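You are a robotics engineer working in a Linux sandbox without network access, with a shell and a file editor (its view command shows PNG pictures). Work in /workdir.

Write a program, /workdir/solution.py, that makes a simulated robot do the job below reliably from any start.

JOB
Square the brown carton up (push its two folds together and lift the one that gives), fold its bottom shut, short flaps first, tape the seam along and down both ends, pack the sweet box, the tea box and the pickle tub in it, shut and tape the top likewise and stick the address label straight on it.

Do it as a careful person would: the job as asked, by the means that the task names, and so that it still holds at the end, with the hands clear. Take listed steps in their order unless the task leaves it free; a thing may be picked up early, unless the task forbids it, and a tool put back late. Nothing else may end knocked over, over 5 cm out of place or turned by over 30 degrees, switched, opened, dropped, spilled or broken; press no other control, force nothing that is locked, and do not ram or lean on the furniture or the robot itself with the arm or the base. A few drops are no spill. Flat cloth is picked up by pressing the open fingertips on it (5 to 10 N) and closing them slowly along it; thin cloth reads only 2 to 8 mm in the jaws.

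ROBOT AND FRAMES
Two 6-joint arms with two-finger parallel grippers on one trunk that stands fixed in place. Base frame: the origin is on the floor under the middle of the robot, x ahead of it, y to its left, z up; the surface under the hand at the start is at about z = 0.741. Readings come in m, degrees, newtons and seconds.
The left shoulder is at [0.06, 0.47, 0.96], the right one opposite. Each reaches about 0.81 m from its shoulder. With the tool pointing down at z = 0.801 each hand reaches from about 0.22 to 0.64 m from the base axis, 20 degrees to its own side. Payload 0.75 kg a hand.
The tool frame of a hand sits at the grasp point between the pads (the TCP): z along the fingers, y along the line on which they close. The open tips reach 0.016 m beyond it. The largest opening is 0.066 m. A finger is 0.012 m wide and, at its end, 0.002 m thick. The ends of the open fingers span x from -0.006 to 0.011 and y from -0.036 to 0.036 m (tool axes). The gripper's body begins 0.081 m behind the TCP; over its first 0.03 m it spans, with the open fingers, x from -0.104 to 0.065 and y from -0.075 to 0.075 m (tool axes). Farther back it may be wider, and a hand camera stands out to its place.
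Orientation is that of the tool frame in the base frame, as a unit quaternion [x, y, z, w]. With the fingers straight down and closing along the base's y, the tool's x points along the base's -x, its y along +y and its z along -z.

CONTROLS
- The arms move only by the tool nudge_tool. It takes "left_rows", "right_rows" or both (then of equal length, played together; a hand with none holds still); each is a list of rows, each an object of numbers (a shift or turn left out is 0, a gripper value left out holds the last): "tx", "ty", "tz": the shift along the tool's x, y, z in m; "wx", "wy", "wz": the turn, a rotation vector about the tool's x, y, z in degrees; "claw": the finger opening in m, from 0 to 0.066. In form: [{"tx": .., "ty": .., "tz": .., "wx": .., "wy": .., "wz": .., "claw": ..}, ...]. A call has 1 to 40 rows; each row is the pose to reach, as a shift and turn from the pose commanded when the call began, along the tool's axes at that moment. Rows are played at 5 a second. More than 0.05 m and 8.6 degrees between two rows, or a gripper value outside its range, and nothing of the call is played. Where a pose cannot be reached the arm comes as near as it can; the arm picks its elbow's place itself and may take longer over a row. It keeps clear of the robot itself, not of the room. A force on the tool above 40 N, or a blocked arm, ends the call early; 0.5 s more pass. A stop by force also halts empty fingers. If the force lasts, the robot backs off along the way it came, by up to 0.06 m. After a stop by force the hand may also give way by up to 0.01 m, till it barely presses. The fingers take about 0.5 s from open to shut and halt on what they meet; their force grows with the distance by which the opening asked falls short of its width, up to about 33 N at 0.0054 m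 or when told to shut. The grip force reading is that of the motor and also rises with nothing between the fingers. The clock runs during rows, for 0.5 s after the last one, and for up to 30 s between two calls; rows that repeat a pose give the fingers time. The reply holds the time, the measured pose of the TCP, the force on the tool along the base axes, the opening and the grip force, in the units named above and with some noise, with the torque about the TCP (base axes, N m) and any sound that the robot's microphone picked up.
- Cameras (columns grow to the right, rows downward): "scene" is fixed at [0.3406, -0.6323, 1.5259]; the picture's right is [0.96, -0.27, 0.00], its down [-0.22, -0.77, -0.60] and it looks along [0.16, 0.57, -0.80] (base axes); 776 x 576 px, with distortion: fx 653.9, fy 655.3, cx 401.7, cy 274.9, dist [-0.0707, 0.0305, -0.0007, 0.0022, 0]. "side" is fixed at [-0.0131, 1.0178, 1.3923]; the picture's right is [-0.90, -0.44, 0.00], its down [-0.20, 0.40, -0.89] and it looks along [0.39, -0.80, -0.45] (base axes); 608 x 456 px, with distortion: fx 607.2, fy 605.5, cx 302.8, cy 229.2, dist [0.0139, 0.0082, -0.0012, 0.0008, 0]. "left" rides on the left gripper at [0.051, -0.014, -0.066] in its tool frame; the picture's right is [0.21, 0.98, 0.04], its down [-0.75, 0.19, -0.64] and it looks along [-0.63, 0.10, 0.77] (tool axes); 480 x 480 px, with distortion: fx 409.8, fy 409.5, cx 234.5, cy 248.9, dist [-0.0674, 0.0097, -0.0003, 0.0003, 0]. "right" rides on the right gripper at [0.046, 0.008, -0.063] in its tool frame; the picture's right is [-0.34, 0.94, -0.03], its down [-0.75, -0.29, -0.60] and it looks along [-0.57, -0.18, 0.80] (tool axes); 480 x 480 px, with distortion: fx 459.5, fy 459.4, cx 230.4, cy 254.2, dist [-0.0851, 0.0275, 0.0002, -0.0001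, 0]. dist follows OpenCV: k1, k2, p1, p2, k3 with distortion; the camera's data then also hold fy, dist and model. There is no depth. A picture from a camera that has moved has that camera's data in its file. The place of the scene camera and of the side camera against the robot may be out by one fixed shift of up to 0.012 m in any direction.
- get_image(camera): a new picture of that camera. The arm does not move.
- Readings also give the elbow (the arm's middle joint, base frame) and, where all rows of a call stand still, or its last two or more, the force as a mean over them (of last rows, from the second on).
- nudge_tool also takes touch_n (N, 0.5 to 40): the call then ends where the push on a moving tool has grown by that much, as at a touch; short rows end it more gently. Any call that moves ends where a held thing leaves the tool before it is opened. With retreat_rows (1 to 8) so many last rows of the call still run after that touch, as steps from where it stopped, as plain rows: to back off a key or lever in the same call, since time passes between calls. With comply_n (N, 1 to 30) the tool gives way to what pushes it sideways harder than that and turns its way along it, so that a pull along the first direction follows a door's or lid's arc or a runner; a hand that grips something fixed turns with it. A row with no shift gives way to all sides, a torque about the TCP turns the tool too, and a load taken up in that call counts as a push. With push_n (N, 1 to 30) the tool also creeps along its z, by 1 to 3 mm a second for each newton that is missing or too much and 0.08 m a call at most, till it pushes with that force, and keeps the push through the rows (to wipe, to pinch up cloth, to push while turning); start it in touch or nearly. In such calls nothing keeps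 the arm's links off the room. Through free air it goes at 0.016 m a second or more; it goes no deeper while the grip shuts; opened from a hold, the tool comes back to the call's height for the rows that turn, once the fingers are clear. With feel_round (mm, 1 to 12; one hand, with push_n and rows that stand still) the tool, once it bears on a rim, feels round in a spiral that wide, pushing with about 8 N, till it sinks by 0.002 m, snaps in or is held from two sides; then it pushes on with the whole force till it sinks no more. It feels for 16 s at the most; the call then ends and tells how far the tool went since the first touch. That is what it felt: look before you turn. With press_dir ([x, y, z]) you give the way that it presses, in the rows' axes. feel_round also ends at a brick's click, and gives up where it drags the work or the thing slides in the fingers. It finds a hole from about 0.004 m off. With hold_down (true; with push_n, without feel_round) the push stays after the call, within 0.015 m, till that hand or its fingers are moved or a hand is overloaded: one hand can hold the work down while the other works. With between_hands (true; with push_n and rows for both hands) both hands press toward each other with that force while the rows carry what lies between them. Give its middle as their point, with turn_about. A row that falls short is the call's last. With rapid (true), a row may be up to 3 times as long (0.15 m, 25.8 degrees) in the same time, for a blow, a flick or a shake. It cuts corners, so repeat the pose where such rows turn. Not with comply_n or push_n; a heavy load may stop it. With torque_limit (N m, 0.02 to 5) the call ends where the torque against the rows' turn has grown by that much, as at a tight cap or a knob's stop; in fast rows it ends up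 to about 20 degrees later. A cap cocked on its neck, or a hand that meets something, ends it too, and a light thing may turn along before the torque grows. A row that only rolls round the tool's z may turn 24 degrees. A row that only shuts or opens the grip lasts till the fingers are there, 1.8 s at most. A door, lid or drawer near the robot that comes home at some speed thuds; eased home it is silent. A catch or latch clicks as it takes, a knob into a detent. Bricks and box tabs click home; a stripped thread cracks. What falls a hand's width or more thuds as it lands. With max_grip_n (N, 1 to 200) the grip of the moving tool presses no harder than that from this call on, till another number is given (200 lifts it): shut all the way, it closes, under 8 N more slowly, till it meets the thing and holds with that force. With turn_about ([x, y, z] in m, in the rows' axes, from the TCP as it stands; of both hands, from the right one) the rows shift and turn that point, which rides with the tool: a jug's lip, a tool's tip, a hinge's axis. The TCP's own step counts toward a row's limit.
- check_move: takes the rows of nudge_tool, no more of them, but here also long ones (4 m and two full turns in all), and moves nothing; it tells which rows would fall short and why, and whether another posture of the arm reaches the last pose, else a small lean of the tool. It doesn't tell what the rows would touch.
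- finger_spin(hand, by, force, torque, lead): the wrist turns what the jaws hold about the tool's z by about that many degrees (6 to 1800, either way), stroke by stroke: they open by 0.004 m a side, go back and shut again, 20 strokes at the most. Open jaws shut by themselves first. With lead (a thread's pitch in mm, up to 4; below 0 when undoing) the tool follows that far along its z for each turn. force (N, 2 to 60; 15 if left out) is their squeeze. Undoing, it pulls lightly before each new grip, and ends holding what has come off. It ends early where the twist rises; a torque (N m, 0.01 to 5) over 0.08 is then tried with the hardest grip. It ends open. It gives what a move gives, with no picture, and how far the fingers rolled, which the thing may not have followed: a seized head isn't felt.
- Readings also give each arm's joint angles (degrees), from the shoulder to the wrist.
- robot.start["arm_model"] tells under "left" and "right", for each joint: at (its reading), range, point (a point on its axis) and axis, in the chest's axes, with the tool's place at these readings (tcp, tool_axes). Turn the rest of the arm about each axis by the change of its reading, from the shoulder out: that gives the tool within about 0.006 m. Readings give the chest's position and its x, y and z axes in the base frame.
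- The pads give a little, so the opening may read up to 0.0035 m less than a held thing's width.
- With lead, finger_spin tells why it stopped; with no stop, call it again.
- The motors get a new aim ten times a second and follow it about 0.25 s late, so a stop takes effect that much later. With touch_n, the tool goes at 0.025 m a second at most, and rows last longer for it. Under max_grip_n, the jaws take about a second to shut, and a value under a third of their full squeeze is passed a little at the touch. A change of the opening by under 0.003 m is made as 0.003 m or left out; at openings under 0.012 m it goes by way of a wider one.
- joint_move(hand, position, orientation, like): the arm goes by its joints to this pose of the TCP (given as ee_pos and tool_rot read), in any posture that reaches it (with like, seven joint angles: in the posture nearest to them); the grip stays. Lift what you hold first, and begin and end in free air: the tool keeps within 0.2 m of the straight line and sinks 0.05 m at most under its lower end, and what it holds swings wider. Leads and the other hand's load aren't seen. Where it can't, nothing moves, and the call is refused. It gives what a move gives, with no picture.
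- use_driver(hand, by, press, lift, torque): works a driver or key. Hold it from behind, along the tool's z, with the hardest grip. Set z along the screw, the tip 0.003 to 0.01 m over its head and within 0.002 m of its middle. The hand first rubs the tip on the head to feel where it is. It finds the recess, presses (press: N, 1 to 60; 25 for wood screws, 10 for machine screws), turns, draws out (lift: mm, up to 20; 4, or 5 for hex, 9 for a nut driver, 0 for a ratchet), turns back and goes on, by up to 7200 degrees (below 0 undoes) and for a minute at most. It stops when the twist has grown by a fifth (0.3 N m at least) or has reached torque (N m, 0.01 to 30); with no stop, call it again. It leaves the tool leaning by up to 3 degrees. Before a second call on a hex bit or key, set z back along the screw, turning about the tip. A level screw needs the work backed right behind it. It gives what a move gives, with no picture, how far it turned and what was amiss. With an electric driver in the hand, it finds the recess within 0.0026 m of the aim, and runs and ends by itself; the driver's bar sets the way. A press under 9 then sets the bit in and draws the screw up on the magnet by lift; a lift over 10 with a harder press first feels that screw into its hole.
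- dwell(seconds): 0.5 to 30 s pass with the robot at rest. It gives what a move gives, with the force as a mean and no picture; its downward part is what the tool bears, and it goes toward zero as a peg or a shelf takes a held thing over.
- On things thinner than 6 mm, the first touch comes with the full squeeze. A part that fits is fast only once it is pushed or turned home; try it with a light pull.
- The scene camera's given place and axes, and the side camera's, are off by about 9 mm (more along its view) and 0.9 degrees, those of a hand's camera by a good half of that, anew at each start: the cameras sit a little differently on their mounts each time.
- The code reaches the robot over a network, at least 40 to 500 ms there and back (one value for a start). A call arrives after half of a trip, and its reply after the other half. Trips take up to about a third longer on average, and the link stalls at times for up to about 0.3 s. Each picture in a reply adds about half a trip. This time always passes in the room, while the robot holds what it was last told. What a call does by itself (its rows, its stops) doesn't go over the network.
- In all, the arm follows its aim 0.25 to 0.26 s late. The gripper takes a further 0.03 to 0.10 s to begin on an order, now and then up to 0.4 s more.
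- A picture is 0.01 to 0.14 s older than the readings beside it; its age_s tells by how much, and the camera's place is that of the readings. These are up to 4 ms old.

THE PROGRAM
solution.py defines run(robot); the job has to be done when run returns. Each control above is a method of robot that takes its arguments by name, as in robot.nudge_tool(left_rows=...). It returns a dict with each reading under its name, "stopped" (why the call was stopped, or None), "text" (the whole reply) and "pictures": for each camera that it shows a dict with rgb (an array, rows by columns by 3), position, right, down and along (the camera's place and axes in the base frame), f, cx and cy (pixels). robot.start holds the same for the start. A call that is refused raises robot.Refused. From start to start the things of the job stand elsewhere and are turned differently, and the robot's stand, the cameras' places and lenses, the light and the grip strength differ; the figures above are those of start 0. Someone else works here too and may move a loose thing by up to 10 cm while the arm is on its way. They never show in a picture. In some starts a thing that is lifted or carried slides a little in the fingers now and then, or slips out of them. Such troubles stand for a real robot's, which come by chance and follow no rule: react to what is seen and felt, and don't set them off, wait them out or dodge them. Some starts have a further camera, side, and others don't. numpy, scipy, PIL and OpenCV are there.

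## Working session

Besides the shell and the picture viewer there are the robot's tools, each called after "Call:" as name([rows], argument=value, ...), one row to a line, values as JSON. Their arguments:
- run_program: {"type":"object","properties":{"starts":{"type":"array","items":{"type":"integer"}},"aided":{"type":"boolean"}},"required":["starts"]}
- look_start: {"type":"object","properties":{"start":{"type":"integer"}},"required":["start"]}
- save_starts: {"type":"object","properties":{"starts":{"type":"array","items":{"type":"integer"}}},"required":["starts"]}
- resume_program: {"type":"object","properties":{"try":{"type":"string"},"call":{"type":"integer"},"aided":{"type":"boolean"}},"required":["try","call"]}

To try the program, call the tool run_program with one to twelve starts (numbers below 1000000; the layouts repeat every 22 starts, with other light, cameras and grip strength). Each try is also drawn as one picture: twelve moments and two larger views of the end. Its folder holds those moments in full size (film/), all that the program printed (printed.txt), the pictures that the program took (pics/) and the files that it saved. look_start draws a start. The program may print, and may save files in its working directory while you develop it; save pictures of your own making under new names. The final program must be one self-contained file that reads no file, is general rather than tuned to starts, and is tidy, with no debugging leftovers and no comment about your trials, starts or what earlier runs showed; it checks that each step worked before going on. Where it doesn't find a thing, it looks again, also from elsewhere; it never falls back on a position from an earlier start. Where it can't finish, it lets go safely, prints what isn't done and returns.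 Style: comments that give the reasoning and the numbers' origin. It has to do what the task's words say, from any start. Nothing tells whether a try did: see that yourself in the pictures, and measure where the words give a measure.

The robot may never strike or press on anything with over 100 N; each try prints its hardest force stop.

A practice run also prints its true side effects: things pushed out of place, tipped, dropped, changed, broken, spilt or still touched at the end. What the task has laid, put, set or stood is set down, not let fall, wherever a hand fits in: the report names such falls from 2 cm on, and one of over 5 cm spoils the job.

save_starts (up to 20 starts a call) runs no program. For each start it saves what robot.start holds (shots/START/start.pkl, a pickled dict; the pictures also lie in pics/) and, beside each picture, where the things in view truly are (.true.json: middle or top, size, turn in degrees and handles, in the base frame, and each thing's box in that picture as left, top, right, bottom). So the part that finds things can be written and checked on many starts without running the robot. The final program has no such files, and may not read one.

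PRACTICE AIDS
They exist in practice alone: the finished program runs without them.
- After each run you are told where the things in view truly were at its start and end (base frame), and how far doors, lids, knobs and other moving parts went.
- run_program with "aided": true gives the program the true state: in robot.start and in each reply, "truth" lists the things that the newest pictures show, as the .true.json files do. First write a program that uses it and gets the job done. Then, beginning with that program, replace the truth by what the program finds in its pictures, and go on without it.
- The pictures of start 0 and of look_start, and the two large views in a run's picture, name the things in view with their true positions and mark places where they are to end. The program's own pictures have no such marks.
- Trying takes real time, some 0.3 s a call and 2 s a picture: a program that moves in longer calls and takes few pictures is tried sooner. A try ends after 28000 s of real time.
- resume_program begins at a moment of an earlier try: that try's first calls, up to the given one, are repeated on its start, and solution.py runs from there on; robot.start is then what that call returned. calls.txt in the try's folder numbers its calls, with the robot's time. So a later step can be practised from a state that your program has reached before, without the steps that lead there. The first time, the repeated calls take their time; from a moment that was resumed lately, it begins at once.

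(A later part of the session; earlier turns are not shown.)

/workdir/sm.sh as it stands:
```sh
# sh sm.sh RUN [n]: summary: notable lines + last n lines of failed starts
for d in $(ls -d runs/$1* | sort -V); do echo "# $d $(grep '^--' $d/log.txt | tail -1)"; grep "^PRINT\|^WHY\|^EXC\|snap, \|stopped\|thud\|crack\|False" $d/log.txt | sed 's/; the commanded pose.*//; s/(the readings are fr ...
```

Call:
run_program(starts=[74,77,56,38,86,68,73,75,76,87], aided=true)

```text
start 74: the program ran to its end; ended at 709 s after 336 calls; force stops 0; side effects: parcel front bottom is still touched; picture: runs/077_start74/film.png
truly, at the start (base frame, m): brown carton middle [0.351, -0.248, 0.743], turned -106.0 degrees; sweet box middle [0.34, 0.116, 0.759], turned 96.0 degrees; brown carton inside top [0.308, -0.235, 0.82], turned -106.0 degrees; tea box middle [0.413, 0.008, 0.761], turned 146.0 degrees; pickle tub middle [0.288, -0.042, 0.764], turned -104.0 degrees; address label middle [0.539, -0.07, 0.817], turned -96.0 degrees; leaflet middle [0.577, -0.415, 0.874], turned -99.0 degrees; brown carton back top flap middle [0.395, -0.416, 0.752], turned to 0.0 degrees (shut 90.0, open 0.0); brown carton front top flap middle [0.436, -0.272, 0.743], turned to 0.0 degrees (shut 90.0, open 0.0); brown carton left top flap middle [0.441, -0.242, 0.75], turned to 0.0 degrees (shut 90.0, open 0.0); brown carton back wall middle [0.31, -0.392, 0.752], turned to 178.0 degrees (shut 90.0, open 0.0); brown carton right top flap middle [0.383, -0.444, 0.746], turned to -0.0 degrees (shut 90.0, open 0.0); brown carton left wall middle [0.359, -0.219, 0.75], turned to 2.0 degrees (shut 90.0, open 0.0); brown carton right wall middle [0.301, -0.421, 0.746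], turned to 2.0 degrees (shut 90.0, open 0.0); brown carton back bottom flap middle [0.224, -0.367, 0.752], turned to 0.0 degrees (shut 90.0, open 0.0); brown carton front bottom flap middle [0.266, -0.223, 0.743], turned to 0.0 degrees (shut 90.0, open 0.0)
truly, at the end (base frame, m): brown carton middle [0.269, -0.057, 0.8], turned -70.0 degrees; sweet box middle [0.55, 0.168, 0.759], turned 113.0 degrees; brown carton inside top [0.26, -0.07, 0.887], turned -70.0 degrees; tea box middle [0.341, 0.371, 0.761], turned 17.0 degrees; pickle tub middle [0.397, 0.515, 0.764], turned -105.0 degrees; address label middle [0.539, -0.07, 0.817], turned -96.0 degrees; brown carton back bottom flap middle [0.254, -0.225, 0.843], turned to 0.0 degrees (shut 90.0, open 0.0); brown carton right bottom flap middle [0.261, -0.254, 0.824], turned to -0.0 degrees (shut 90.0, open 0.0); brown carton right wall middle [0.334, -0.224, 0.792], turned to 9.5 degrees (shut 90.0, open 0.0); leaflet middle [0.58, -0.415, 0.874], turned -100.0 degrees; brown carton back wall middle [0.33, -0.194, 0.81], turned to 170.5 degrees (shut 90.0, open 0.0)
truly, parts that move: brown carton back top flap turns from 90 (shut) to 0 (open) degrees: 0 at the start, -1.3 to 0.6 on the way, -1.2 at the end; brown carton front top flap turns from 90 (shut) to 0 (open) degrees: 0 at the start, 0 to 1.7 on the way, 1.6 at the end; brown carton left top flap turns from 90 (shut) to 0 (open) degrees: 0 at the start, -1 to 0 on the way, -0.9 at the end; brown carton back wall turns from 90 (shut) to 0 (open) degrees: 178 at the start, 121.1 to 178 on the way, 170.5 at the end; brown carton right top flap turns from 90 (shut) to 0 (open) degrees: -0 at the start, -0.1 to 1.3 on the way, 1.2 at the end; brown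 carton left wall turns from 90 (shut) to 0 (open) degrees: 2 at the start, 2 to 58.9 on the way, 9.5 at the end; brown carton right wall turns from 90 (shut) to 0 (open) degrees: 2 at the start, 2 to 58.9 on the way, 9.5 at the end; brown carton back bottom flap turns from 90 (shut) to 0 (open) degrees: 0 at the start, 0 to 0 on the way, 0 at the end

start 77: the program ran to its end; ended at 1111 s after 645 calls; force stops 0; side effects: none; picture: runs/077_start77/film.png
truly, at the start (base frame, m): brown carton middle [0.301, -0.249, 0.745], turned -80.0 degrees; sweet box middle [0.328, 0.031, 0.76], turned -95.0 degrees; brown carton inside top [0.258, -0.256, 0.821], turned -80.0 degrees; tea box middle [0.39, -0.083, 0.762], turned -127.0 degrees; pickle tub middle [0.402, 0.139, 0.764], turned 158.0 degrees; address label middle [0.588, -0.056, 0.818], turned -94.0 degrees; brown carton right top flap middle [0.416, -0.412, 0.747], turned to -0.0 degrees (shut 90.0, open 0.0); brown carton back top flap middle [0.414, -0.381, 0.754], turned to 0.0 degrees (shut 90.0, open 0.0); brown carton back wall middle [0.327, -0.396, 0.754], turned to 178.0 degrees (shut 90.0, open 0.0); red tape gun middle [0.311, -0.605, 0.772], turned -43.0 degrees; brown carton back bottom flap middle [0.239, -0.411, 0.754], turned to 0.0 degrees (shut 90.0, open 0.0); leaflet middle [0.679, -0.404, 0.876], turned -109.0 degrees; brown carton front top flap middle [0.389, -0.234, 0.745], turned to 0.0 degrees (shut 90.0, open 0.0); brown carton left wall middle [0.296, -0.219, 0.751], turned to 2.0 degrees (shut 90.0, open 0.0); brown carton left top flap middle [0.38, -0.205, 0.751], turned to 0.0 degrees (shut 90.0, open 0.0); brown carton front bottom flap middle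 [0.214, -0.263, 0.745], turned to 0.0 degrees (shut 90.0, open 0.0)
truly, at the end (base frame, m): brown carton middle [0.351, -0.228, 0.795], turned 155.0 degrees; sweet box middle [0.439, -0.198, 0.767], turned -111.0 degrees; brown carton inside top [0.384, -0.158, 0.751], turned 155.0 degrees; tea box middle [0.307, -0.154, 0.769], turned -115.0 degrees; pickle tub middle [0.367, -0.19, 0.768], turned -151.0 degrees; address label middle [0.406, -0.128, 0.848], turned -113.0 degrees; brown carton front top flap middle [0.367, -0.193, 0.846], turned to 90.2 degrees (shut 90.0, open 0.0); red tape gun middle [0.322, -0.608, 0.772], turned -44.0 degrees; brown carton left top flap middle [0.443, -0.187, 0.842], turned to 90.0 degrees (shut 90.0, open 0.0)
truly, parts that move: brown carton right top flap turns from 90 (shut) to 0 (open) degrees: -0 at the start, -0 to 115.6 on the way, 90 at the end; brown carton back top flap turns from 90 (shut) to 0 (open) degrees: 0 at the start, -87.8 to 90.9 on the way, 90.3 at the end; brown carton back wall turns from 90 (shut) to 0 (open) degrees: 178 at the start, 45 to 178 on the way, 91.8 at the end; brown carton back bottom flap turns from 90 (shut) to 0 (open) degrees: 0 at the start, -21.9 to 90.8 on the way, 90 at the end; brown carton front top flap turns from 90 (shut) to 0 (open) degrees: 0 at the start, -87.8 to 90.4 on the way, 90.2 at the end; brown carton left wall turns from 90 (shut) to 0 (open) degrees: 2 at the start, 2 to 135 on the way, 88.2 at the end; brown carton left top flap turns from 90 (shut) to 0 (open) degrees: 0 at the start, -1.4 to 100.6 on the way, 90 at the end; brown carton front bottom flap turns from 90 (shut) to 0 (open) degrees: 0 at the start, -1.2 to 90.4 on the way, 90 at the end

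start 56: the program ran to its end; ended at 2208 s after 1274 calls; force stops 1, the hardest at 40 N; side effects: none; picture: runs/077_start56/film.png
truly, at the start (base frame, m): brown carton middle [0.521, -0.136, 0.739], turned -100.0 degrees; sweet box middle [0.503, 0.224, 0.755], turned 170.0 degrees; brown carton inside top [0.477, -0.128, 0.816], turned -100.0 degrees; tea box middle [0.677, 0.255, 0.757], turned -166.0 degrees; pickle tub middle [0.443, 0.086, 0.758], turned -101.0 degrees; address label middle [0.617, 0.14, 0.813], turned -81.0 degrees; brown carton back bottom flap middle [0.409, -0.269, 0.748], turned to 0.0 degrees (shut 90.0, open 0.0); brown carton front bottom flap middle [0.434, -0.121, 0.739], turned to 0.0 degrees (shut 90.0, open 0.0); brown carton right bottom flap middle [0.407, -0.299, 0.742], turned to -0.0 degrees (shut 90.0, open 0.0); brown carton left bottom flap middle [0.443, -0.092, 0.746], turned to 0.0 degrees (shut 90.0, open 0.0); brown carton back wall middle [0.496, -0.284, 0.748], turned to 178.0 degrees (shut 90.0, open 0.0); brown carton left wall middle [0.526, -0.106, 0.746], turned to 2.0 degrees (shut 90.0, open 0.0); brown carton back top flap middle [0.584, -0.299, 0.748], turned to 0.0 degrees (shut 90.0, open 0.0); brown carton front top flap middle [0.609, -0.151, 0.739], turned to 0.0 degrees (shut 90.0, open 0.0); brown carton left top flap middle [0.61, -0.121, 0.746], turned to 0.0 degrees (shut 90.0, open 0.0); roti cloth middle [0.558, 0.517, 0.756], its own corners [[0.564, 0.561, 0.738], [0.588, 0.496, 0.738], [0.494, 0.45, 0.74], [0.518, 0.564, 0.768]], 17% lying open
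truly, at the end (base frame, m): brown carton middle [0.419, -0.106, 0.79], turned 147.0 degrees; sweet box middle [0.507, -0.09, 0.762], turned 63.0 degrees; brown carton inside top [0.461, -0.041, 0.745], turned 147.0 degrees; tea box middle [0.394, -0.02, 0.764], turned -124.0 degrees; pickle tub middle [0.443, -0.07, 0.761], turned -2.0 degrees; address label middle [0.482, -0.015, 0.843], turned -122.0 degrees
truly, parts that move: brown carton back bottom flap turns from 90 (shut) to 0 (open) degrees: 0 at the start, -24.4 to 90.6 on the way, 90 at the end; brown carton front bottom flap turns from 90 (shut) to 0 (open) degrees: 0 at the start, -1 to 90.4 on the way, 90 at the end; brown carton right bottom flap turns from 90 (shut) to 0 (open) degrees: -0 at the start, -0.1 to 103.1 on the way, 89.7 at the end; brown carton left bottom flap turns from 90 (shut) to 0 (open) degrees: 0 at the start, -0.7 to 116.7 on the way, 89.7 at the end; brown carton back wall turns from 90 (shut) to 0 (open) degrees: 178 at the start, 45 to 178 on the way, 92.5 at the end; brown carton left wall turns from 90 (shut) to 0 (open) degrees: 2 at the start, 2 to 135 on the way, 87.5 at the end; brown carton back top flap turns from 90 (shut) to 0 (open) degrees: 0 at the start, -88 to 90.7 on the way, 90.3 at the end; brown carton front top flap turns from 90 (shut) to 0 (open) degrees: 0 at the start, -89.7 to 90.4 on the way, 90.2 at the end

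start 38: the program ran to its end; ended at 1250 s after 781 calls; force stops 2, the hardest at 40 N; side effects: none; picture: runs/077_start38/film.png
truly, at the start (base frame, m): brown carton middle [0.504, -0.144, 0.734], turned -103.0 degrees; sweet box middle [0.345, 0.173, 0.75], turned -94.0 degrees; brown carton inside top [0.461, -0.134, 0.811], turned -103.0 degrees; tea box middle [0.336, 0.026, 0.752], turned -63.0 degrees; pickle tub middle [0.407, 0.035, 0.752], turned 170.0 degrees; address label middle [0.514, 0.153, 0.808], turned -80.0 degrees; brown carton back bottom flap middle [0.384, -0.27, 0.743], turned to 0.0 degrees (shut 90.0, open 0.0); brown carton front bottom flap middle [0.418, -0.124, 0.734], turned to 0.0 degrees (shut 90.0, open 0.0); brown carton left bottom flap middle [0.428, -0.095, 0.741], turned to 0.0 degrees (shut 90.0, open 0.0); brown carton right bottom flap middle [0.381, -0.3, 0.737], turned to -0.0 degrees (shut 90.0, open 0.0); brown carton back wall middle [0.471, -0.29, 0.743], turned to 178.0 degrees (shut 90.0, open 0.0); brown carton left wall middle [0.511, -0.114, 0.741], turned to 2.0 degrees (shut 90.0, open 0.0); brown carton right wall middle [0.464, -0.319, 0.737], turned to 2.0 degrees (shut 90.0, open 0.0); brown carton back top flap middle [0.557, -0.31, 0.743], turned to 0.0 degrees (shut 90.0, open 0.0); brown carton front top flap middle [0.591, -0.164, 0.734], turned to 0.0 degrees (shut 90.0, open 0.0); brown carton left top flap middle [0.594, -0.133, 0.741], turned to 0.0 degrees (shut 90.0, open 0.0)
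truly, at the end (base frame, m): brown carton middle [0.389, -0.122, 0.785], turned 158.0 degrees; sweet box middle [0.475, -0.084, 0.757], turned 71.0 degrees; brown carton inside top [0.418, -0.051, 0.74], turned 158.0 degrees; tea box middle [0.34, -0.05, 0.759], turned -111.0 degrees; pickle tub middle [0.404, -0.078, 0.756], turned -165.0 degrees; address label middle [0.429, -0.022, 0.837], turned -111.0 degrees; roti cloth middle [0.373, 0.451, 0.751], its own corners [[0.369, 0.494, 0.733], [0.408, 0.437, 0.733], [0.328, 0.37, 0.735], [0.324, 0.487, 0.763]], 17% lying open
truly, parts that move: brown carton back bottom flap turns from 90 (shut) to 0 (open) degrees: 0 at the start, -21.2 to 90.9 on the way, 90 at the end; brown carton front bottom flap turns from 90 (shut) to 0 (open) degrees: 0 at the start, -0.5 to 90.4 on the way, 90 at the end; brown carton left bottom flap turns from 90 (shut) to 0 (open) degrees: 0 at the start, -1.5 to 116.1 on the way, 89.7 at the end; brown carton right bottom flap turns from 90 (shut) to 0 (open) degrees: -0 at the start, -0 to 104.1 on the way, 89.7 at the end; brown carton back wall turns from 90 (shut) to 0 (open) degrees: 178 at the start, 45 to 178 on the way, 91.5 at the end; brown carton left wall turns from 90 (shut) to 0 (open) degrees: 2 at the start, 2 to 135 on the way, 88.5 at the end; brown carton right wall turns from 90 (shut) to 0 (open) degrees: 2 at the start, 2 to 135 on the way, 88.5 at the end; brown carton back top flap turns from 90 (shut) to 0 (open) degrees: 0 at the start, -89.7 to 90.4 on the way, 90.3 at the end

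start 86: the program ran to its end; ended at 1534 s after 1026 calls; force stops 5, the hardest at 54 N; side effects: none; picture: runs/077_start86/film.png
truly, at the start (base frame, m): brown carton middle [0.361, -0.283, 0.733], turned -121.0 degrees; sweet box middle [0.32, -0.027, 0.748], turned 55.0 degrees; brown carton inside top [0.323, -0.26, 0.809], turned -121.0 degrees; tea box middle [0.398, -0.07, 0.75], turned -12.0 degrees; pickle tub middle [0.434, 0.127, 0.751], turned -97.0 degrees; address label middle [0.55, -0.024, 0.806], turned -84.0 degrees; brown carton left wall middle [0.376, -0.257, 0.739], turned to 2.0 degrees (shut 90.0, open 0.0); brown carton left top flap middle [0.449, -0.301, 0.739], turned to 0.0 degrees (shut 90.0, open 0.0); brown carton front top flap middle [0.437, -0.329, 0.733], turned to 0.0 degrees (shut 90.0, open 0.0); brown carton back wall middle [0.283, -0.411, 0.742], turned to 178.0 degrees (shut 90.0, open 0.0); brown carton back top flap middle [0.359, -0.457, 0.742], turned to 0.0 degrees (shut 90.0, open 0.0); brown carton left bottom flap middle [0.304, -0.213, 0.739], turned to 0.0 degrees (shut 90.0, open 0.0); brown carton front bottom flap middle [0.285, -0.237, 0.733], turned to 0.0 degrees (shut 90.0, open 0.0); brown carton back bottom flap middle [0.207, -0.365, 0.742], turned to 0.0 degrees (shut 90.0, open 0.0); roti cloth middle [0.509, 0.331, 0.749], its own corners [[0.521, 0.373, 0.731], [0.536, 0.305, 0.731], [0.435, 0.273, 0.733], [0.477, 0.383, 0.762]], 17% lying open; red tape gun middle [0.37, -0.64, 0.76], turned 4.0 degrees
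truly, at the end (base frame, m): brown carton middle [0.352, -0.18, 0.857], turned -34.0 degrees; sweet box middle [0.548, 0.144, 0.748], turned 145.0 degrees; brown carton inside top [0.395, -0.116, 0.902], turned -34.0 degrees; tea box middle [0.366, 0.515, 0.75], turned -136.0 degrees; pickle tub middle [0.339, 0.366, 0.751], turned -51.0 degrees; address label middle [0.55, -0.024, 0.806], turned -84.0 degrees; brown carton front bottom flap middle [0.374, -0.148, 0.908], turned to 90.3 degrees (shut 90.0, open 0.0); brown carton right bottom flap middle [0.454, -0.155, 0.904], turned to 90.0 degrees (shut 90.0, open 0.0); brown carton right wall middle [0.485, -0.177, 0.857], turned to 88.5 degrees (shut 90.0, open 0.0); brown carton left bottom flap middle [0.34, -0.079, 0.904], turned to 90.0 degrees (shut 90.0, open 0.0)
truly, parts that move: brown carton left wall turns from 90 (shut) to 0 (open) degrees: 2 at the start, 2 to 135 on the way, 88.5 at the end; brown carton left top flap turns from 90 (shut) to 0 (open) degrees: 0 at the start, -1.4 to 0 on the way, -1.1 at the end; brown carton front top flap turns from 90 (shut) to 0 (open) degrees: 0 at the start, -18.7 to 4.5 on the way, -3.8 at the end; brown carton back wall turns from 90 (shut) to 0 (open) degrees: 178 at the start, 45 to 178 on the way, 91.5 at the end; brown carton back top flap turns from 90 (shut) to 0 (open) degrees: 0 at the start, -3.2 to 19.7 on the way, 8.5 at the end; brown carton left bottom flap turns from 90 (shut) to 0 (open) degrees: 0 at the start, -1 to 116.2 on the way, 90 at the end; brown carton front bottom flap turns from 90 (shut) to 0 (open) degrees: 0 at the start, -0.7 to 90.4 on the way, 90.3 at the end; brown carton back bottom flap turns from 90 (shut) to 0 (open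) degrees: 0 at the start, -17.2 to 90.8 on the way, 90.2 at the end

start 68: the program ran to its end; ended at 1425 s after 877 calls; force stops 2, the hardest at 44 N; side effects: none; picture: runs/077_start68/film.png
truly, at the start (base frame, m): brown carton middle [0.401, -0.193, 0.748], turned -75.0 degrees; sweet box middle [0.331, -0.009, 0.765], turned 146.0 degrees; brown carton inside top [0.358, -0.204, 0.824], turned -75.0 degrees; tea box middle [0.418, 0.049, 0.767], turned -93.0 degrees; pickle tub middle [0.377, 0.201, 0.766], turned 176.0 degrees; address label middle [0.532, 0.028, 0.821], turned -98.0 degrees; brown carton left wall middle [0.394, -0.164, 0.754], turned to 2.0 degrees (shut 90.0, open 0.0); brown carton front bottom flap middle [0.315, -0.215, 0.748], turned to 0.0 degrees (shut 90.0, open 0.0); brown carton left bottom flap middle [0.311, -0.185, 0.754], turned to 0.0 degrees (shut 90.0, open 0.0); brown carton back wall middle [0.439, -0.338, 0.757], turned to 178.0 degrees (shut 90.0, open 0.0); brown carton back bottom flap middle [0.353, -0.36, 0.757], turned to 0.0 degrees (shut 90.0, open 0.0); brown carton left top flap middle [0.476, -0.142, 0.754], turned to 0.0 degrees (shut 90.0, open 0.0); brown carton front top flap middle [0.487, -0.17, 0.748], turned to 0.0 degrees (shut 90.0, open 0.0); brown carton right wall middle [0.447, -0.367, 0.75], turned to 2.0 degrees (shut 90.0, open 0.0); brown carton back top flap middle [0.525, -0.315, 0.757], turned to 0.0 degrees (shut 90.0, open 0.0); brown carton right bottom flap middle [0.365, -0.388, 0.75], turned to -0.0 degrees (shut 90.0, open 0.0)
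truly, at the end (base frame, m): brown carton middle [0.36, -0.242, 0.798], turned 160.0 degrees; sweet box middle [0.44, -0.21, 0.772], turned 72.0 degrees; brown carton inside top [0.385, -0.17, 0.754], turned 160.0 degrees; tea box middle [0.303, -0.164, 0.774], turned -108.0 degrees; pickle tub middle [0.369, -0.203, 0.77], turned -100.0 degrees; address label middle [0.532, 0.028, 0.821], turned -98.0 degrees; brown carton front top flap middle [0.372, -0.206, 0.849], turned to 90.2 degrees (shut 90.0, open 0.0); roti cloth middle [0.431, 0.421, 0.765], its own corners [[0.432, 0.465, 0.747], [0.464, 0.404, 0.747], [0.376, 0.346, 0.749], [0.386, 0.463, 0.777]], 17% lying open; brown carton left top flap middle [0.447, -0.193, 0.845], turned to 90.0 degrees (shut 90.0, open 0.0); brown carton right top flap middle [0.319, -0.145, 0.845], turned to 90.0 degrees (shut 90.0, open 0.0)
truly, parts that move: brown carton left wall turns from 90 (shut) to 0 (open) degrees: 2 at the start, 2 to 135 on the way, 88 at the end; brown carton front bottom flap turns from 90 (shut) to 0 (open) degrees: 0 at the start, -0.9 to 90.4 on the way, 90 at the end; brown carton left bottom flap turns from 90 (shut) to 0 (open) degrees: 0 at the start, -0.2 to 116 on the way, 89.7 at the end; brown carton back wall turns from 90 (shut) to 0 (open) degrees: 178 at the start, 45 to 178 on the way, 92 at the end; brown carton back bottom flap turns from 90 (shut) to 0 (open) degrees: 0 at the start, -20.1 to 90.8 on the way, 90 at the end; brown carton left top flap turns from 90 (shut) to 0 (open) degrees: 0 at the start, -1.4 to 96.2 on the way, 90 at the end; brown carton front top flap turns from 90 (shut) to 0 (open) degrees: 0 at the start, -85.2 to 90.4 on the way, 90.2 at the end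; brown carton right wall turns from 90 (shut) to 0 (open) degrees: 2 at the start, 2 to 135 on the way, 88 at the end

start 73: the program ran to its end; ended at 1190 s after 663 calls; force stops 0; side effects: none; picture: runs/077_start73/film.png
truly, at the start (base frame, m): brown carton middle [0.36, -0.242, 0.747], turned -69.0 degrees; sweet box middle [0.501, -0.094, 0.763], turned 16.0 degrees; brown carton inside top [0.318, -0.257, 0.823], turned -69.0 degrees; tea box middle [0.351, 0.102, 0.765], turned -169.0 degrees; pickle tub middle [0.323, 0.021, 0.767], turned -96.0 degrees; address label middle [0.506, 0.092, 0.82], turned -59.0 degrees; brown carton back wall middle [0.414, -0.382, 0.756], turned to 178.0 degrees (shut 90.0, open 0.0); brown carton back top flap middle [0.497, -0.35, 0.756], turned to 0.0 degrees (shut 90.0, open 0.0); label feeder middle [0.529, 0.106, 0.782], turned -59.0 degrees; brown carton right wall middle [0.424, -0.41, 0.749], turned to 2.0 degrees (shut 90.0, open 0.0); brown carton right top flap middle [0.504, -0.379, 0.749], turned to -0.0 degrees (shut 90.0, open 0.0); brown carton left top flap middle [0.429, -0.183, 0.753], turned to 0.0 degrees (shut 90.0, open 0.0); brown carton left wall middle [0.349, -0.213, 0.753], turned to 2.0 degrees (shut 90.0, open 0.0); brown carton back bottom flap middle [0.331, -0.413, 0.756], turned to 0.0 degrees (shut 90.0, open 0.0); brown carton right bottom flap middle [0.345, -0.44, 0.749], turned to -0.0 degrees (shut 90.0, open 0.0); brown carton front top flap middle [0.443, -0.21, 0.747], turned to 0.0 degrees (shut 90.0, open 0.0)
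truly, at the end (base frame, m): brown carton middle [0.372, -0.153, 0.797], turned 162.0 degrees; sweet box middle [0.454, -0.11, 0.771], turned 80.0 degrees; brown carton inside top [0.395, -0.08, 0.753], turned 162.0 degrees; tea box middle [0.322, -0.082, 0.773], turned -109.0 degrees; pickle tub middle [0.382, -0.127, 0.77], turned -87.0 degrees; address label middle [0.408, -0.05, 0.85], turned -105.0 degrees; roti cloth middle [0.437, 0.401, 0.764], its own corners [[0.441, 0.444, 0.746], [0.469, 0.381, 0.746], [0.377, 0.33, 0.748], [0.395, 0.445, 0.776]], 17% lying open; red tape gun middle [0.444, -0.598, 0.774], turned 8.0 degrees
truly, parts that move: brown carton back wall turns from 90 (shut) to 0 (open) degrees: 178 at the start, 45 to 178 on the way, 91.3 at the end; brown carton back top flap turns from 90 (shut) to 0 (open) degrees: 0 at the start, -89.1 to 90.9 on the way, 90.3 at the end; brown carton right wall turns from 90 (shut) to 0 (open) degrees: 2 at the start, 2 to 135 on the way, 88.7 at the end; brown carton right top flap turns from 90 (shut) to 0 (open) degrees: -0 at the start, -0 to 114.7 on the way, 90 at the end; brown carton left top flap turns from 90 (shut) to 0 (open) degrees: 0 at the start, -1.5 to 103.3 on the way, 90 at the end; brown carton left wall turns from 90 (shut) to 0 (open) degrees: 2 at the start, 2 to 135 on the way, 88.7 at the end; brown carton back bottom flap turns from 90 (shut) to 0 (open) degrees: 0 at the start, -20.6 to 90.9 on the way, 90 at the end; brown carton right bottom flap turns from 90 (shut) to 0 (open) degrees: -0 at the start, -0 to 104.8 on the way, 89.7 at the end

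start 75: the program ran to its end; ended at 1486 s after 802 calls; force stops 0; side effects: none; picture: runs/077_start75/film.png
truly, at the start (base frame, m): brown carton middle [0.508, -0.109, 0.735], turned -87.0 degrees; sweet box middle [0.395, 0.14, 0.751], turned 94.0 degrees; brown carton inside top [0.464, -0.112, 0.811], turned -87.0 degrees; tea box middle [0.48, 0.126, 0.753], turned 64.0 degrees; pickle tub middle [0.46, 0.28, 0.755], turned -17.0 degrees; address label middle [0.644, 0.198, 0.808], turned -82.0 degrees; brown carton left bottom flap middle [0.422, -0.084, 0.741], turned to 0.0 degrees (shut 90.0, open 0.0); brown carton front bottom flap middle [0.42, -0.114, 0.735], turned to 0.0 degrees (shut 90.0, open 0.0); brown carton left wall middle [0.507, -0.079, 0.741], turned to 2.0 degrees (shut 90.0, open 0.0); brown carton back bottom flap middle [0.428, -0.264, 0.744], turned to 0.0 degrees (shut 90.0, open 0.0); label feeder middle [0.669, 0.202, 0.77], turned -82.0 degrees; brown carton right bottom flap middle [0.433, -0.293, 0.737], turned to -0.0 degrees (shut 90.0, open 0.0); brown carton back wall middle [0.517, -0.259, 0.744], turned to 178.0 degrees (shut 90.0, open 0.0); brown carton left top flap middle [0.592, -0.074, 0.741], turned to 0.0 degrees (shut 90.0, open 0.0); brown carton front top flap middle [0.597, -0.104, 0.735], turned to 0.0 degrees (shut 90.0, open 0.0); roti cloth middle [0.527, 0.499, 0.752], its own corners [[0.53, 0.542, 0.734], [0.559, 0.48, 0.734], [0.469, 0.426, 0.736], [0.484, 0.542, 0.764]], 17% lying open
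truly, at the end (base frame, m): brown carton middle [0.411, -0.113, 0.785], turned 147.0 degrees; sweet box middle [0.503, -0.1, 0.758], turned 58.0 degrees; brown carton inside top [0.453, -0.049, 0.741], turned 147.0 degrees; tea box middle [0.379, -0.033, 0.76], turned 57.0 degrees; pickle tub middle [0.436, -0.079, 0.758], turned 8.0 degrees; address label middle [0.473, -0.022, 0.838], turned -122.0 degrees
truly, parts that move: brown carton left bottom flap turns from 90 (shut) to 0 (open) degrees: 0 at the start, -0.1 to 116.4 on the way, 89.7 at the end; brown carton front bottom flap turns from 90 (shut) to 0 (open) degrees: 0 at the start, -1.4 to 90.4 on the way, 90 at the end; brown carton left wall turns from 90 (shut) to 0 (open) degrees: 2 at the start, 2 to 135 on the way, 88 at the end; brown carton back bottom flap turns from 90 (shut) to 0 (open) degrees: 0 at the start, -21.3 to 90.9 on the way, 90 at the end; brown carton right bottom flap turns from 90 (shut) to 0 (open) degrees: -0 at the start, -0 to 101.9 on the way, 89.7 at the end; brown carton back wall turns from 90 (shut) to 0 (open) degrees: 178 at the start, 45 to 178 on the way, 92 at the end; brown carton left top flap turns from 90 (shut) to 0 (open) degrees: 0 at the start, -1.5 to 102.5 on the way, 90 at the end; brown carton front top flap turns from 90 (shut) to 0 (open) degrees: 0 at the start, -90.1 to 90.4 on the way, 90.2 at the end

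start 76: the program ran to its end; ended at 1211 s after 662 calls; force stops 0; side effects: none; picture: runs/077_start76/film.png
truly, at the start (base frame, m): brown carton middle [0.44, -0.124, 0.75], turned -70.0 degrees; sweet box middle [0.347, 0.195, 0.767], turned 82.0 degrees; brown carton inside top [0.398, -0.139, 0.826], turned -70.0 degrees; tea box middle [0.506, 0.201, 0.769], turned -98.0 degrees; pickle tub middle [0.495, 0.109, 0.769], turned -91.0 degrees; address label middle [0.652, 0.166, 0.823], turned -78.0 degrees; brown carton left bottom flap middle [0.35, -0.124, 0.756], turned to 0.0 degrees (shut 90.0, open 0.0); brown carton front bottom flap middle [0.356, -0.154, 0.75], turned to 0.0 degrees (shut 90.0, open 0.0); brown carton left wall middle [0.43, -0.096, 0.756], turned to 2.0 degrees (shut 90.0, open 0.0); roti cloth middle [0.454, 0.512, 0.767], its own corners [[0.451, 0.555, 0.749], [0.489, 0.497, 0.749], [0.406, 0.432, 0.751], [0.406, 0.549, 0.779]], 17% lying open; brown carton left top flap middle [0.51, -0.067, 0.756], turned to 0.0 degrees (shut 90.0, open 0.0); brown carton back bottom flap middle [0.408, -0.295, 0.759], turned to 0.0 degrees (shut 90.0, open 0.0); brown carton front top flap middle [0.524, -0.094, 0.75], turned to 0.0 degrees (shut 90.0, open 0.0); brown carton back wall middle [0.491, -0.265, 0.759], turned to 178.0 degrees (shut 90.0, open 0.0); brown carton right bottom flap middle [0.421, -0.322, 0.752], turned to -0.0 degrees (shut 90.0, open 0.0); brown carton right wall middle [0.501, -0.293, 0.752], turned to 2.0 degrees (shut 90.0, open 0.0)
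truly, at the end (base frame, m): brown carton middle [0.423, -0.103, 0.8], turned 147.0 degrees; sweet box middle [0.514, -0.079, 0.774], turned 61.0 degrees; brown carton inside top [0.464, -0.038, 0.756], turned 147.0 degrees; tea box middle [0.387, -0.019, 0.776], turned -123.0 degrees; pickle tub middle [0.44, -0.07, 0.773], turned -100.0 degrees; address label middle [0.481, -0.011, 0.853], turned -123.0 degrees; roti cloth middle [0.454, 0.512, 0.767], its own corners [[0.451, 0.555, 0.749], [0.489, 0.497, 0.749], [0.406, 0.432, 0.751], [0.406, 0.549, 0.779]], 17% lying open
truly, parts that move: brown carton left bottom flap turns from 90 (shut) to 0 (open) degrees: 0 at the start, 0 to 116.1 on the way, 89.7 at the end; brown carton front bottom flap turns from 90 (shut) to 0 (open) degrees: 0 at the start, -1.1 to 90.4 on the way, 90 at the end; brown carton left wall turns from 90 (shut) to 0 (open) degrees: 2 at the start, 2 to 135 on the way, 87.9 at the end; brown carton left top flap turns from 90 (shut) to 0 (open) degrees: 0 at the start, -1.5 to 106.9 on the way, 90 at the end; brown carton back bottom flap turns from 90 (shut) to 0 (open) degrees: 0 at the start, -21.7 to 90.8 on the way, 90 at the end; brown carton front top flap turns from 90 (shut) to 0 (open) degrees: 0 at the start, -89.1 to 90.4 on the way, 90.2 at the end; brown carton back wall turns from 90 (shut) to 0 (open) degrees: 178 at the start, 45 to 178 on the way, 92.1 at the end; brown carton right bottom flap turns from 90 (shut) to 0 (open) degrees: -0 at the start, -0 to 102.4 on the way, 89.7 at the end

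start 87: the program ran to its end; ended at 1244 s after 754 calls; force stops 2, the hardest at 40 N; side effects: none; picture: runs/077_start87/film.png
truly, at the start (base frame, m): brown carton middle [0.412, -0.101, 0.74], turned -104.0 degrees; sweet box middle [0.361, 0.136, 0.755], turned 71.0 degrees; brown carton inside top [0.368, -0.09, 0.817], turned -104.0 degrees; tea box middle [0.436, 0.068, 0.757], turned -66.0 degrees; pickle tub middle [0.507, 0.195, 0.759], turned 113.0 degrees; address label middle [0.586, 0.118, 0.813], turned -104.0 degrees; brown carton left bottom flap middle [0.337, -0.05, 0.747], turned to 0.0 degrees (shut 90.0, open 0.0); brown carton front bottom flap middle [0.326, -0.079, 0.74], turned to 0.0 degrees (shut 90.0, open 0.0); brown carton left wall middle [0.419, -0.071, 0.747], turned to 2.0 degrees (shut 90.0, open 0.0); brown carton back bottom flap middle [0.288, -0.224, 0.749], turned to 0.0 degrees (shut 90.0, open 0.0); label feeder middle [0.612, 0.111, 0.776], turned -104.0 degrees; brown carton right bottom flap middle [0.284, -0.254, 0.743], turned to -0.0 degrees (shut 90.0, open 0.0); brown carton back wall middle [0.374, -0.246, 0.749], turned to 178.0 degrees (shut 90.0, open 0.0); brown carton left top flap middle [0.501, -0.093, 0.747], turned to 0.0 degrees (shut 90.0, open 0.0); brown carton right wall middle [0.367, -0.275, 0.743], turned to 2.0 degrees (shut 90.0, open 0.0); brown carton front top flap middle [0.498, -0.123, 0.74], turned to 0.0 degrees (shut 90.0, open 0.0)
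truly, at the end (base frame, m): brown carton middle [0.377, -0.127, 0.791], turned 158.0 degrees; sweet box middle [0.466, -0.092, 0.762], turned 71.0 degrees; brown carton inside top [0.405, -0.056, 0.746], turned 158.0 degrees; tea box middle [0.33, -0.058, 0.764], turned -109.0 degrees; pickle tub middle [0.392, -0.089, 0.762], turned 51.0 degrees; address label middle [0.42, -0.025, 0.843], turned -111.0 degrees; red tape gun middle [0.363, -0.466, 0.767], turned 12.0 degrees
truly, parts that move: brown carton left bottom flap turns from 90 (shut) to 0 (open) degrees: 0 at the start, -1.5 to 116.3 on the way, 89.7 at the end; brown carton front bottom flap turns from 90 (shut) to 0 (open) degrees: 0 at the start, -1.9 to 90.4 on the way, 90 at the end; brown carton left wall turns from 90 (shut) to 0 (open) degrees: 2 at the start, 2 to 135 on the way, 89 at the end; brown carton back bottom flap turns from 90 (shut) to 0 (open) degrees: 0 at the start, -23.8 to 91.4 on the way, 90 at the end; brown carton right bottom flap turns from 90 (shut) to 0 (open) degrees: -0 at the start, -0 to 111.5 on the way, 89.7 at the end; brown carton back wall turns from 90 (shut) to 0 (open) degrees: 178 at the start, 45 to 178 on the way, 91 at the end; brown carton left top flap turns from 90 (shut) to 0 (open) degrees: 0 at the start, -1.5 to 105.2 on the way, 90 at the end; brown carton right wall turns from 90 (shut) to 0 (open) degrees: 2 at the start, 2 to 135 on the way, 89 at the end
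```

```bash
cd /workdir; ls runs | tail -12; for s in 74 86 68; do echo "=== $s"; sh sm.sh 077_start$s 260 | head -30; done
```

```text
076_start51
076_start56
077_start38
077_start56
077_start68
077_start73
077_start74
077_start75
077_start76
077_start77
077_start86
077_start87
=== 74
# runs/077_start74 -- squaring it up
PRINT 177 Trouble with opening the carton: a move was stopped: left hand out of reach, approached as far as the arm can | open_carton>drag ['body.move_both({arm: [way[1], arm.pressing(way[1], -10 * UP)] for arm,']
PRINT 263 Trouble with squaring it up: the carton is not to be seen as it should be | square>rear ['self.bench.watch(body.arms, .03, corners=(4, 30))']
PRINT 286 Trouble with squaring it up: the carton is not to be seen as it should be | look_again ['bench.watch(arms, .03, corners=(90, 90) if carton.upper == TOP else (1']
PRINT 309 Trouble with squaring it up: the carton is not to be seen as it should be | look_again ['bench.watch(arms, .03, corners=(90, 90) if carton.upper == TOP else (1']
PRINT 332 Trouble with squaring it up: the carton is not to be seen as it should be | look_again ['bench.watch(arms, .03, corners=(90, 90) if carton.upper == TOP else (1']
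EXC gave up
=== 86
# runs/077_start86 -- taping the bottom
share 86 green 0.04 48 49 False
WHY the left arm finds no room for its move
WHY left opt9 f1 reach 0/4 p=[493,-141,836] q=None
PRINT 91 Trouble with making room: the left arm finds no room for its move | clear>put_aside>take>approach ['way, = body.begin(move())']
share 106 yellow 0.54 49 49 False
TEXT 640 ['heard: thud', 'stopped (right hand): the held thing left the tool
PRINT 640 the tape gun slipped out of the hand; trying again | lay_strip>put_back ['self.body.begin(Move(arm.hand, arm.width, [(0, [over, low])], touches=']
PRINT 733 Trouble with taping the bottom: the tape gun is not where it seems to be | tape>persist>lay_strip>take_gun>approach ["raise Failed(f'the {thing.name} is not where it seems to be')"]
share 798 red 0.51 36 36 False
TEXT 800 ['stopped in row 3 (right hand): the force on the tool passed its limit at 54 N 
PRINT 800 the fingers came down on the tape gun; trying again | lay_strip>take_gun>grasp ["raise Missed(f'the fingers came down on the {thing.name}')"]
TEXT 829 ['stopped in row 3 (right hand): the force on the tool passed its limit at 53 N 
PRINT 829 the fingers came down on the tape gun; trying again | lay_strip>take_gun>grasp ["raise Missed(f'the fingers came down on the {thing.name}')"]
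TEXT 875 ['stopped in row 3 (right hand): the force on the tool passed its limit at 54 N 
PRINT 875 the fingers came down on the tape gun; trying again | lay_strip>take_gun>grasp ["raise Missed(f'the fingers came down on the {thing.name}')"]
PRINT 927 Trouble with taping the bottom: the right arm cannot go on: it found no way there; nothing moved | tape>persist>lay_strip>take_gun>approach ['bench.seek(thing, arm)']
TEXT 962 ['stopped in row 2 (right hand): the force on the tool passed its limit at 40 N 
PRINT 962 Trouble with taping the bottom: a move was stopped: stopped in row 2 (right hand): the force on the tool passed its limit at 40 N  | tape>shut>shut_short ['body.move_both({left: [lifted(near[-1], .015), near[-1].shifted(lid.R ']
TEXT 1001 ['stopped in row 4 (right hand): the force on the tool passed its limit at 44 N 
PRINT 1001 Trouble with taping the bottom: a move was stopped: stopped in row 4 (right hand): the force on the tool passed its limit at 44 N  | tape>shut>shut_short>sink ['self.body.move(arm, lifted(arm.aim, np.clip(height - arm.pose.p[2], -.']
EXC gave up
=== 68
# runs/077_start68 -- taping the top
TEXT 633 ['stopped in row 29 (right hand): the force on the tool passed its limit at 44 N 
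PRINT 633 Trouble with shutting the top: a move was stopped: stopped in row 29 (right hand): the force on the tool passed its limit at 44 N  | shut>shut_long>fold ['self.body.move_both({arm: [arm.pressing(pose, force, tip) for pose, fo']
TEXT 700 ['heard: snap, rip']
TEXT 712 ['heard: rip, snap, rip']
TEXT 753 ['stopped in row 2 (right hand): the force on the tool passed its limit at 44 N 
PRINT 753 Trouble with taping the top: a move was stopped: stopped in row 2 (right hand): the force on the tool passed its limit at 44 N  | tape>shut>shut_long ['body.move(right, right.pressing(way[-1], -14 * UP))']
PRINT 791 Trouble with taping the top: the left arm does not reach | tape>shut>shut_long ['rows.append(left.pressing(pose, -14 * UP, tip) if k < 9 else left.pres']
PRINT 829 Trouble with taping the top: the left arm does not reach | tape>shut>shut_long ['rows.append(left.pressing(pose, -14 * UP, tip) if k < 9 else left.pres']
PRINT 867 Trouble with taping the top: the left arm does not reach | tape>shut>shut_long ['rows.append(left.pressing(pose, -14 * UP, tip) if k < 9 else left.pres']
EXC gave up
```

```bash
cd /workdir; for s in 75 87 38 56 77 73 76; do echo "=== $s"; sh sm.sh 077_start$s 240 | head -24; done
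```

```text
=== 75
# runs/077_start75 -- tidying up
TEXT 73 ['stopped in row 6 (left hand): the held thing left the tool
PRINT 73 the sweet box slipped out of the hand; trying again | take ['body.move(arm, [over, above])']
WHY no free way for the left arm
WHY left opt14 f1 gap 0.016 to trunk at 1/2 p=[540,47,745]
PRINT 190 Trouble with opening the carton: no free way for the left arm | open_carton>squeeze ['(_, stop), = body.begin(stopping(flat))']
TEXT 612 ['heard: rip, snap, rip']
TEXT 623 ['heard: snap, rip']
TEXT 703 ['heard: rip, snap, rip']
TEXT 715 ['heard: snap, rip']
=== 87
# runs/077_start87 -- tidying up
TEXT 583 ['stopped in row 2 (right hand): the force on the tool passed its limit at 40 N 
TEXT 584 ['stopped in row 5 (left hand): the force on the tool passed its limit at 40 N 
PRINT 584 Trouble with shutting the top: a move was stopped: stopped in row 5 (left hand): the force on the tool passed its limit at 40 N  | shut>shut_long ['body.move(left, rows[-1], claw=.048, rest=3)']
TEXT 652 ['heard: rip, snap, rip']
TEXT 665 ['heard: rip, snap, rip']
=== 38
# runs/077_start38 -- tidying up
share 526 yellow 0.46 49 49 False
TEXT 604 ['stopped in row 2 (right hand): the force on the tool passed its limit at 40 N 
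TEXT 605 ['stopped in row 6 (left hand): the force on the tool passed its limit at 40 N 
PRINT 605 Trouble with shutting the top: a move was stopped: stopped in row 6 (left hand): the force on the tool passed its limit at 40 N  | shut>shut_long ['body.move(left, rows[-1], claw=.048, rest=3)']
TEXT 691 ['heard: snap, rip']
TEXT 703 ['heard: rip, snap, rip']
=== 56
# runs/077_start56 -- tidying up
PRINT 601 Trouble with taping the bottom: the tape does not cover the seam and both ends | tape ["raise Failed('the tape does not cover the seam and both ends')"]
TEXT 631 ['stopped in row 4 (right hand): the force on the tool passed its limit at 40 N 
PRINT 631 Trouble with taping the bottom: a move was stopped: stopped in row 4 (right hand): the force on the tool passed its limit at 40 N  | tape>shut>shut_short ['body.move_both({left: [lifted(near[-1], .015), near[-1].shifted(lid.R ']
share 1087 red 0.58 30 36 False
TEXT 1103 ['heard: rip, snap, rip']
TEXT 1114 ['heard: snap, rip']
share 1170 red 0.58 30 36 False
TEXT 1185 ['heard: rip, snap, rip']
TEXT 1196 ['heard: snap, rip']
=== 77
# runs/077_start77 -- tidying up
share 136 yellow 0.43 46 49 False
share 449 yellow 0.53 46 49 False
TEXT 550 ['heard: rip, snap, rip']
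TEXT 562 ['heard: rip, snap, rip']
=== 73
# runs/077_start73 -- tidying up
PRINT 426 Trouble with packing the tea box: the left arm finds no room for its move | pack>persist>put_in ['dip = body.choose(packing(lid, good, place), alone=True)[2]']
PRINT 435 Trouble with packing the tea box: the left arm finds no room for its move | pack>persist>put_in ['dip = body.choose(packing(lid, good, place), alone=True)[2]']
TEXT 579 ['heard: snap, rip']
TEXT 592 ['heard: rip, snap, rip']
=== 76
# runs/077_start76 -- tidying up
TEXT 584 ['heard: rip, snap, rip']
TEXT 595 ['heard: snap, rip']
```

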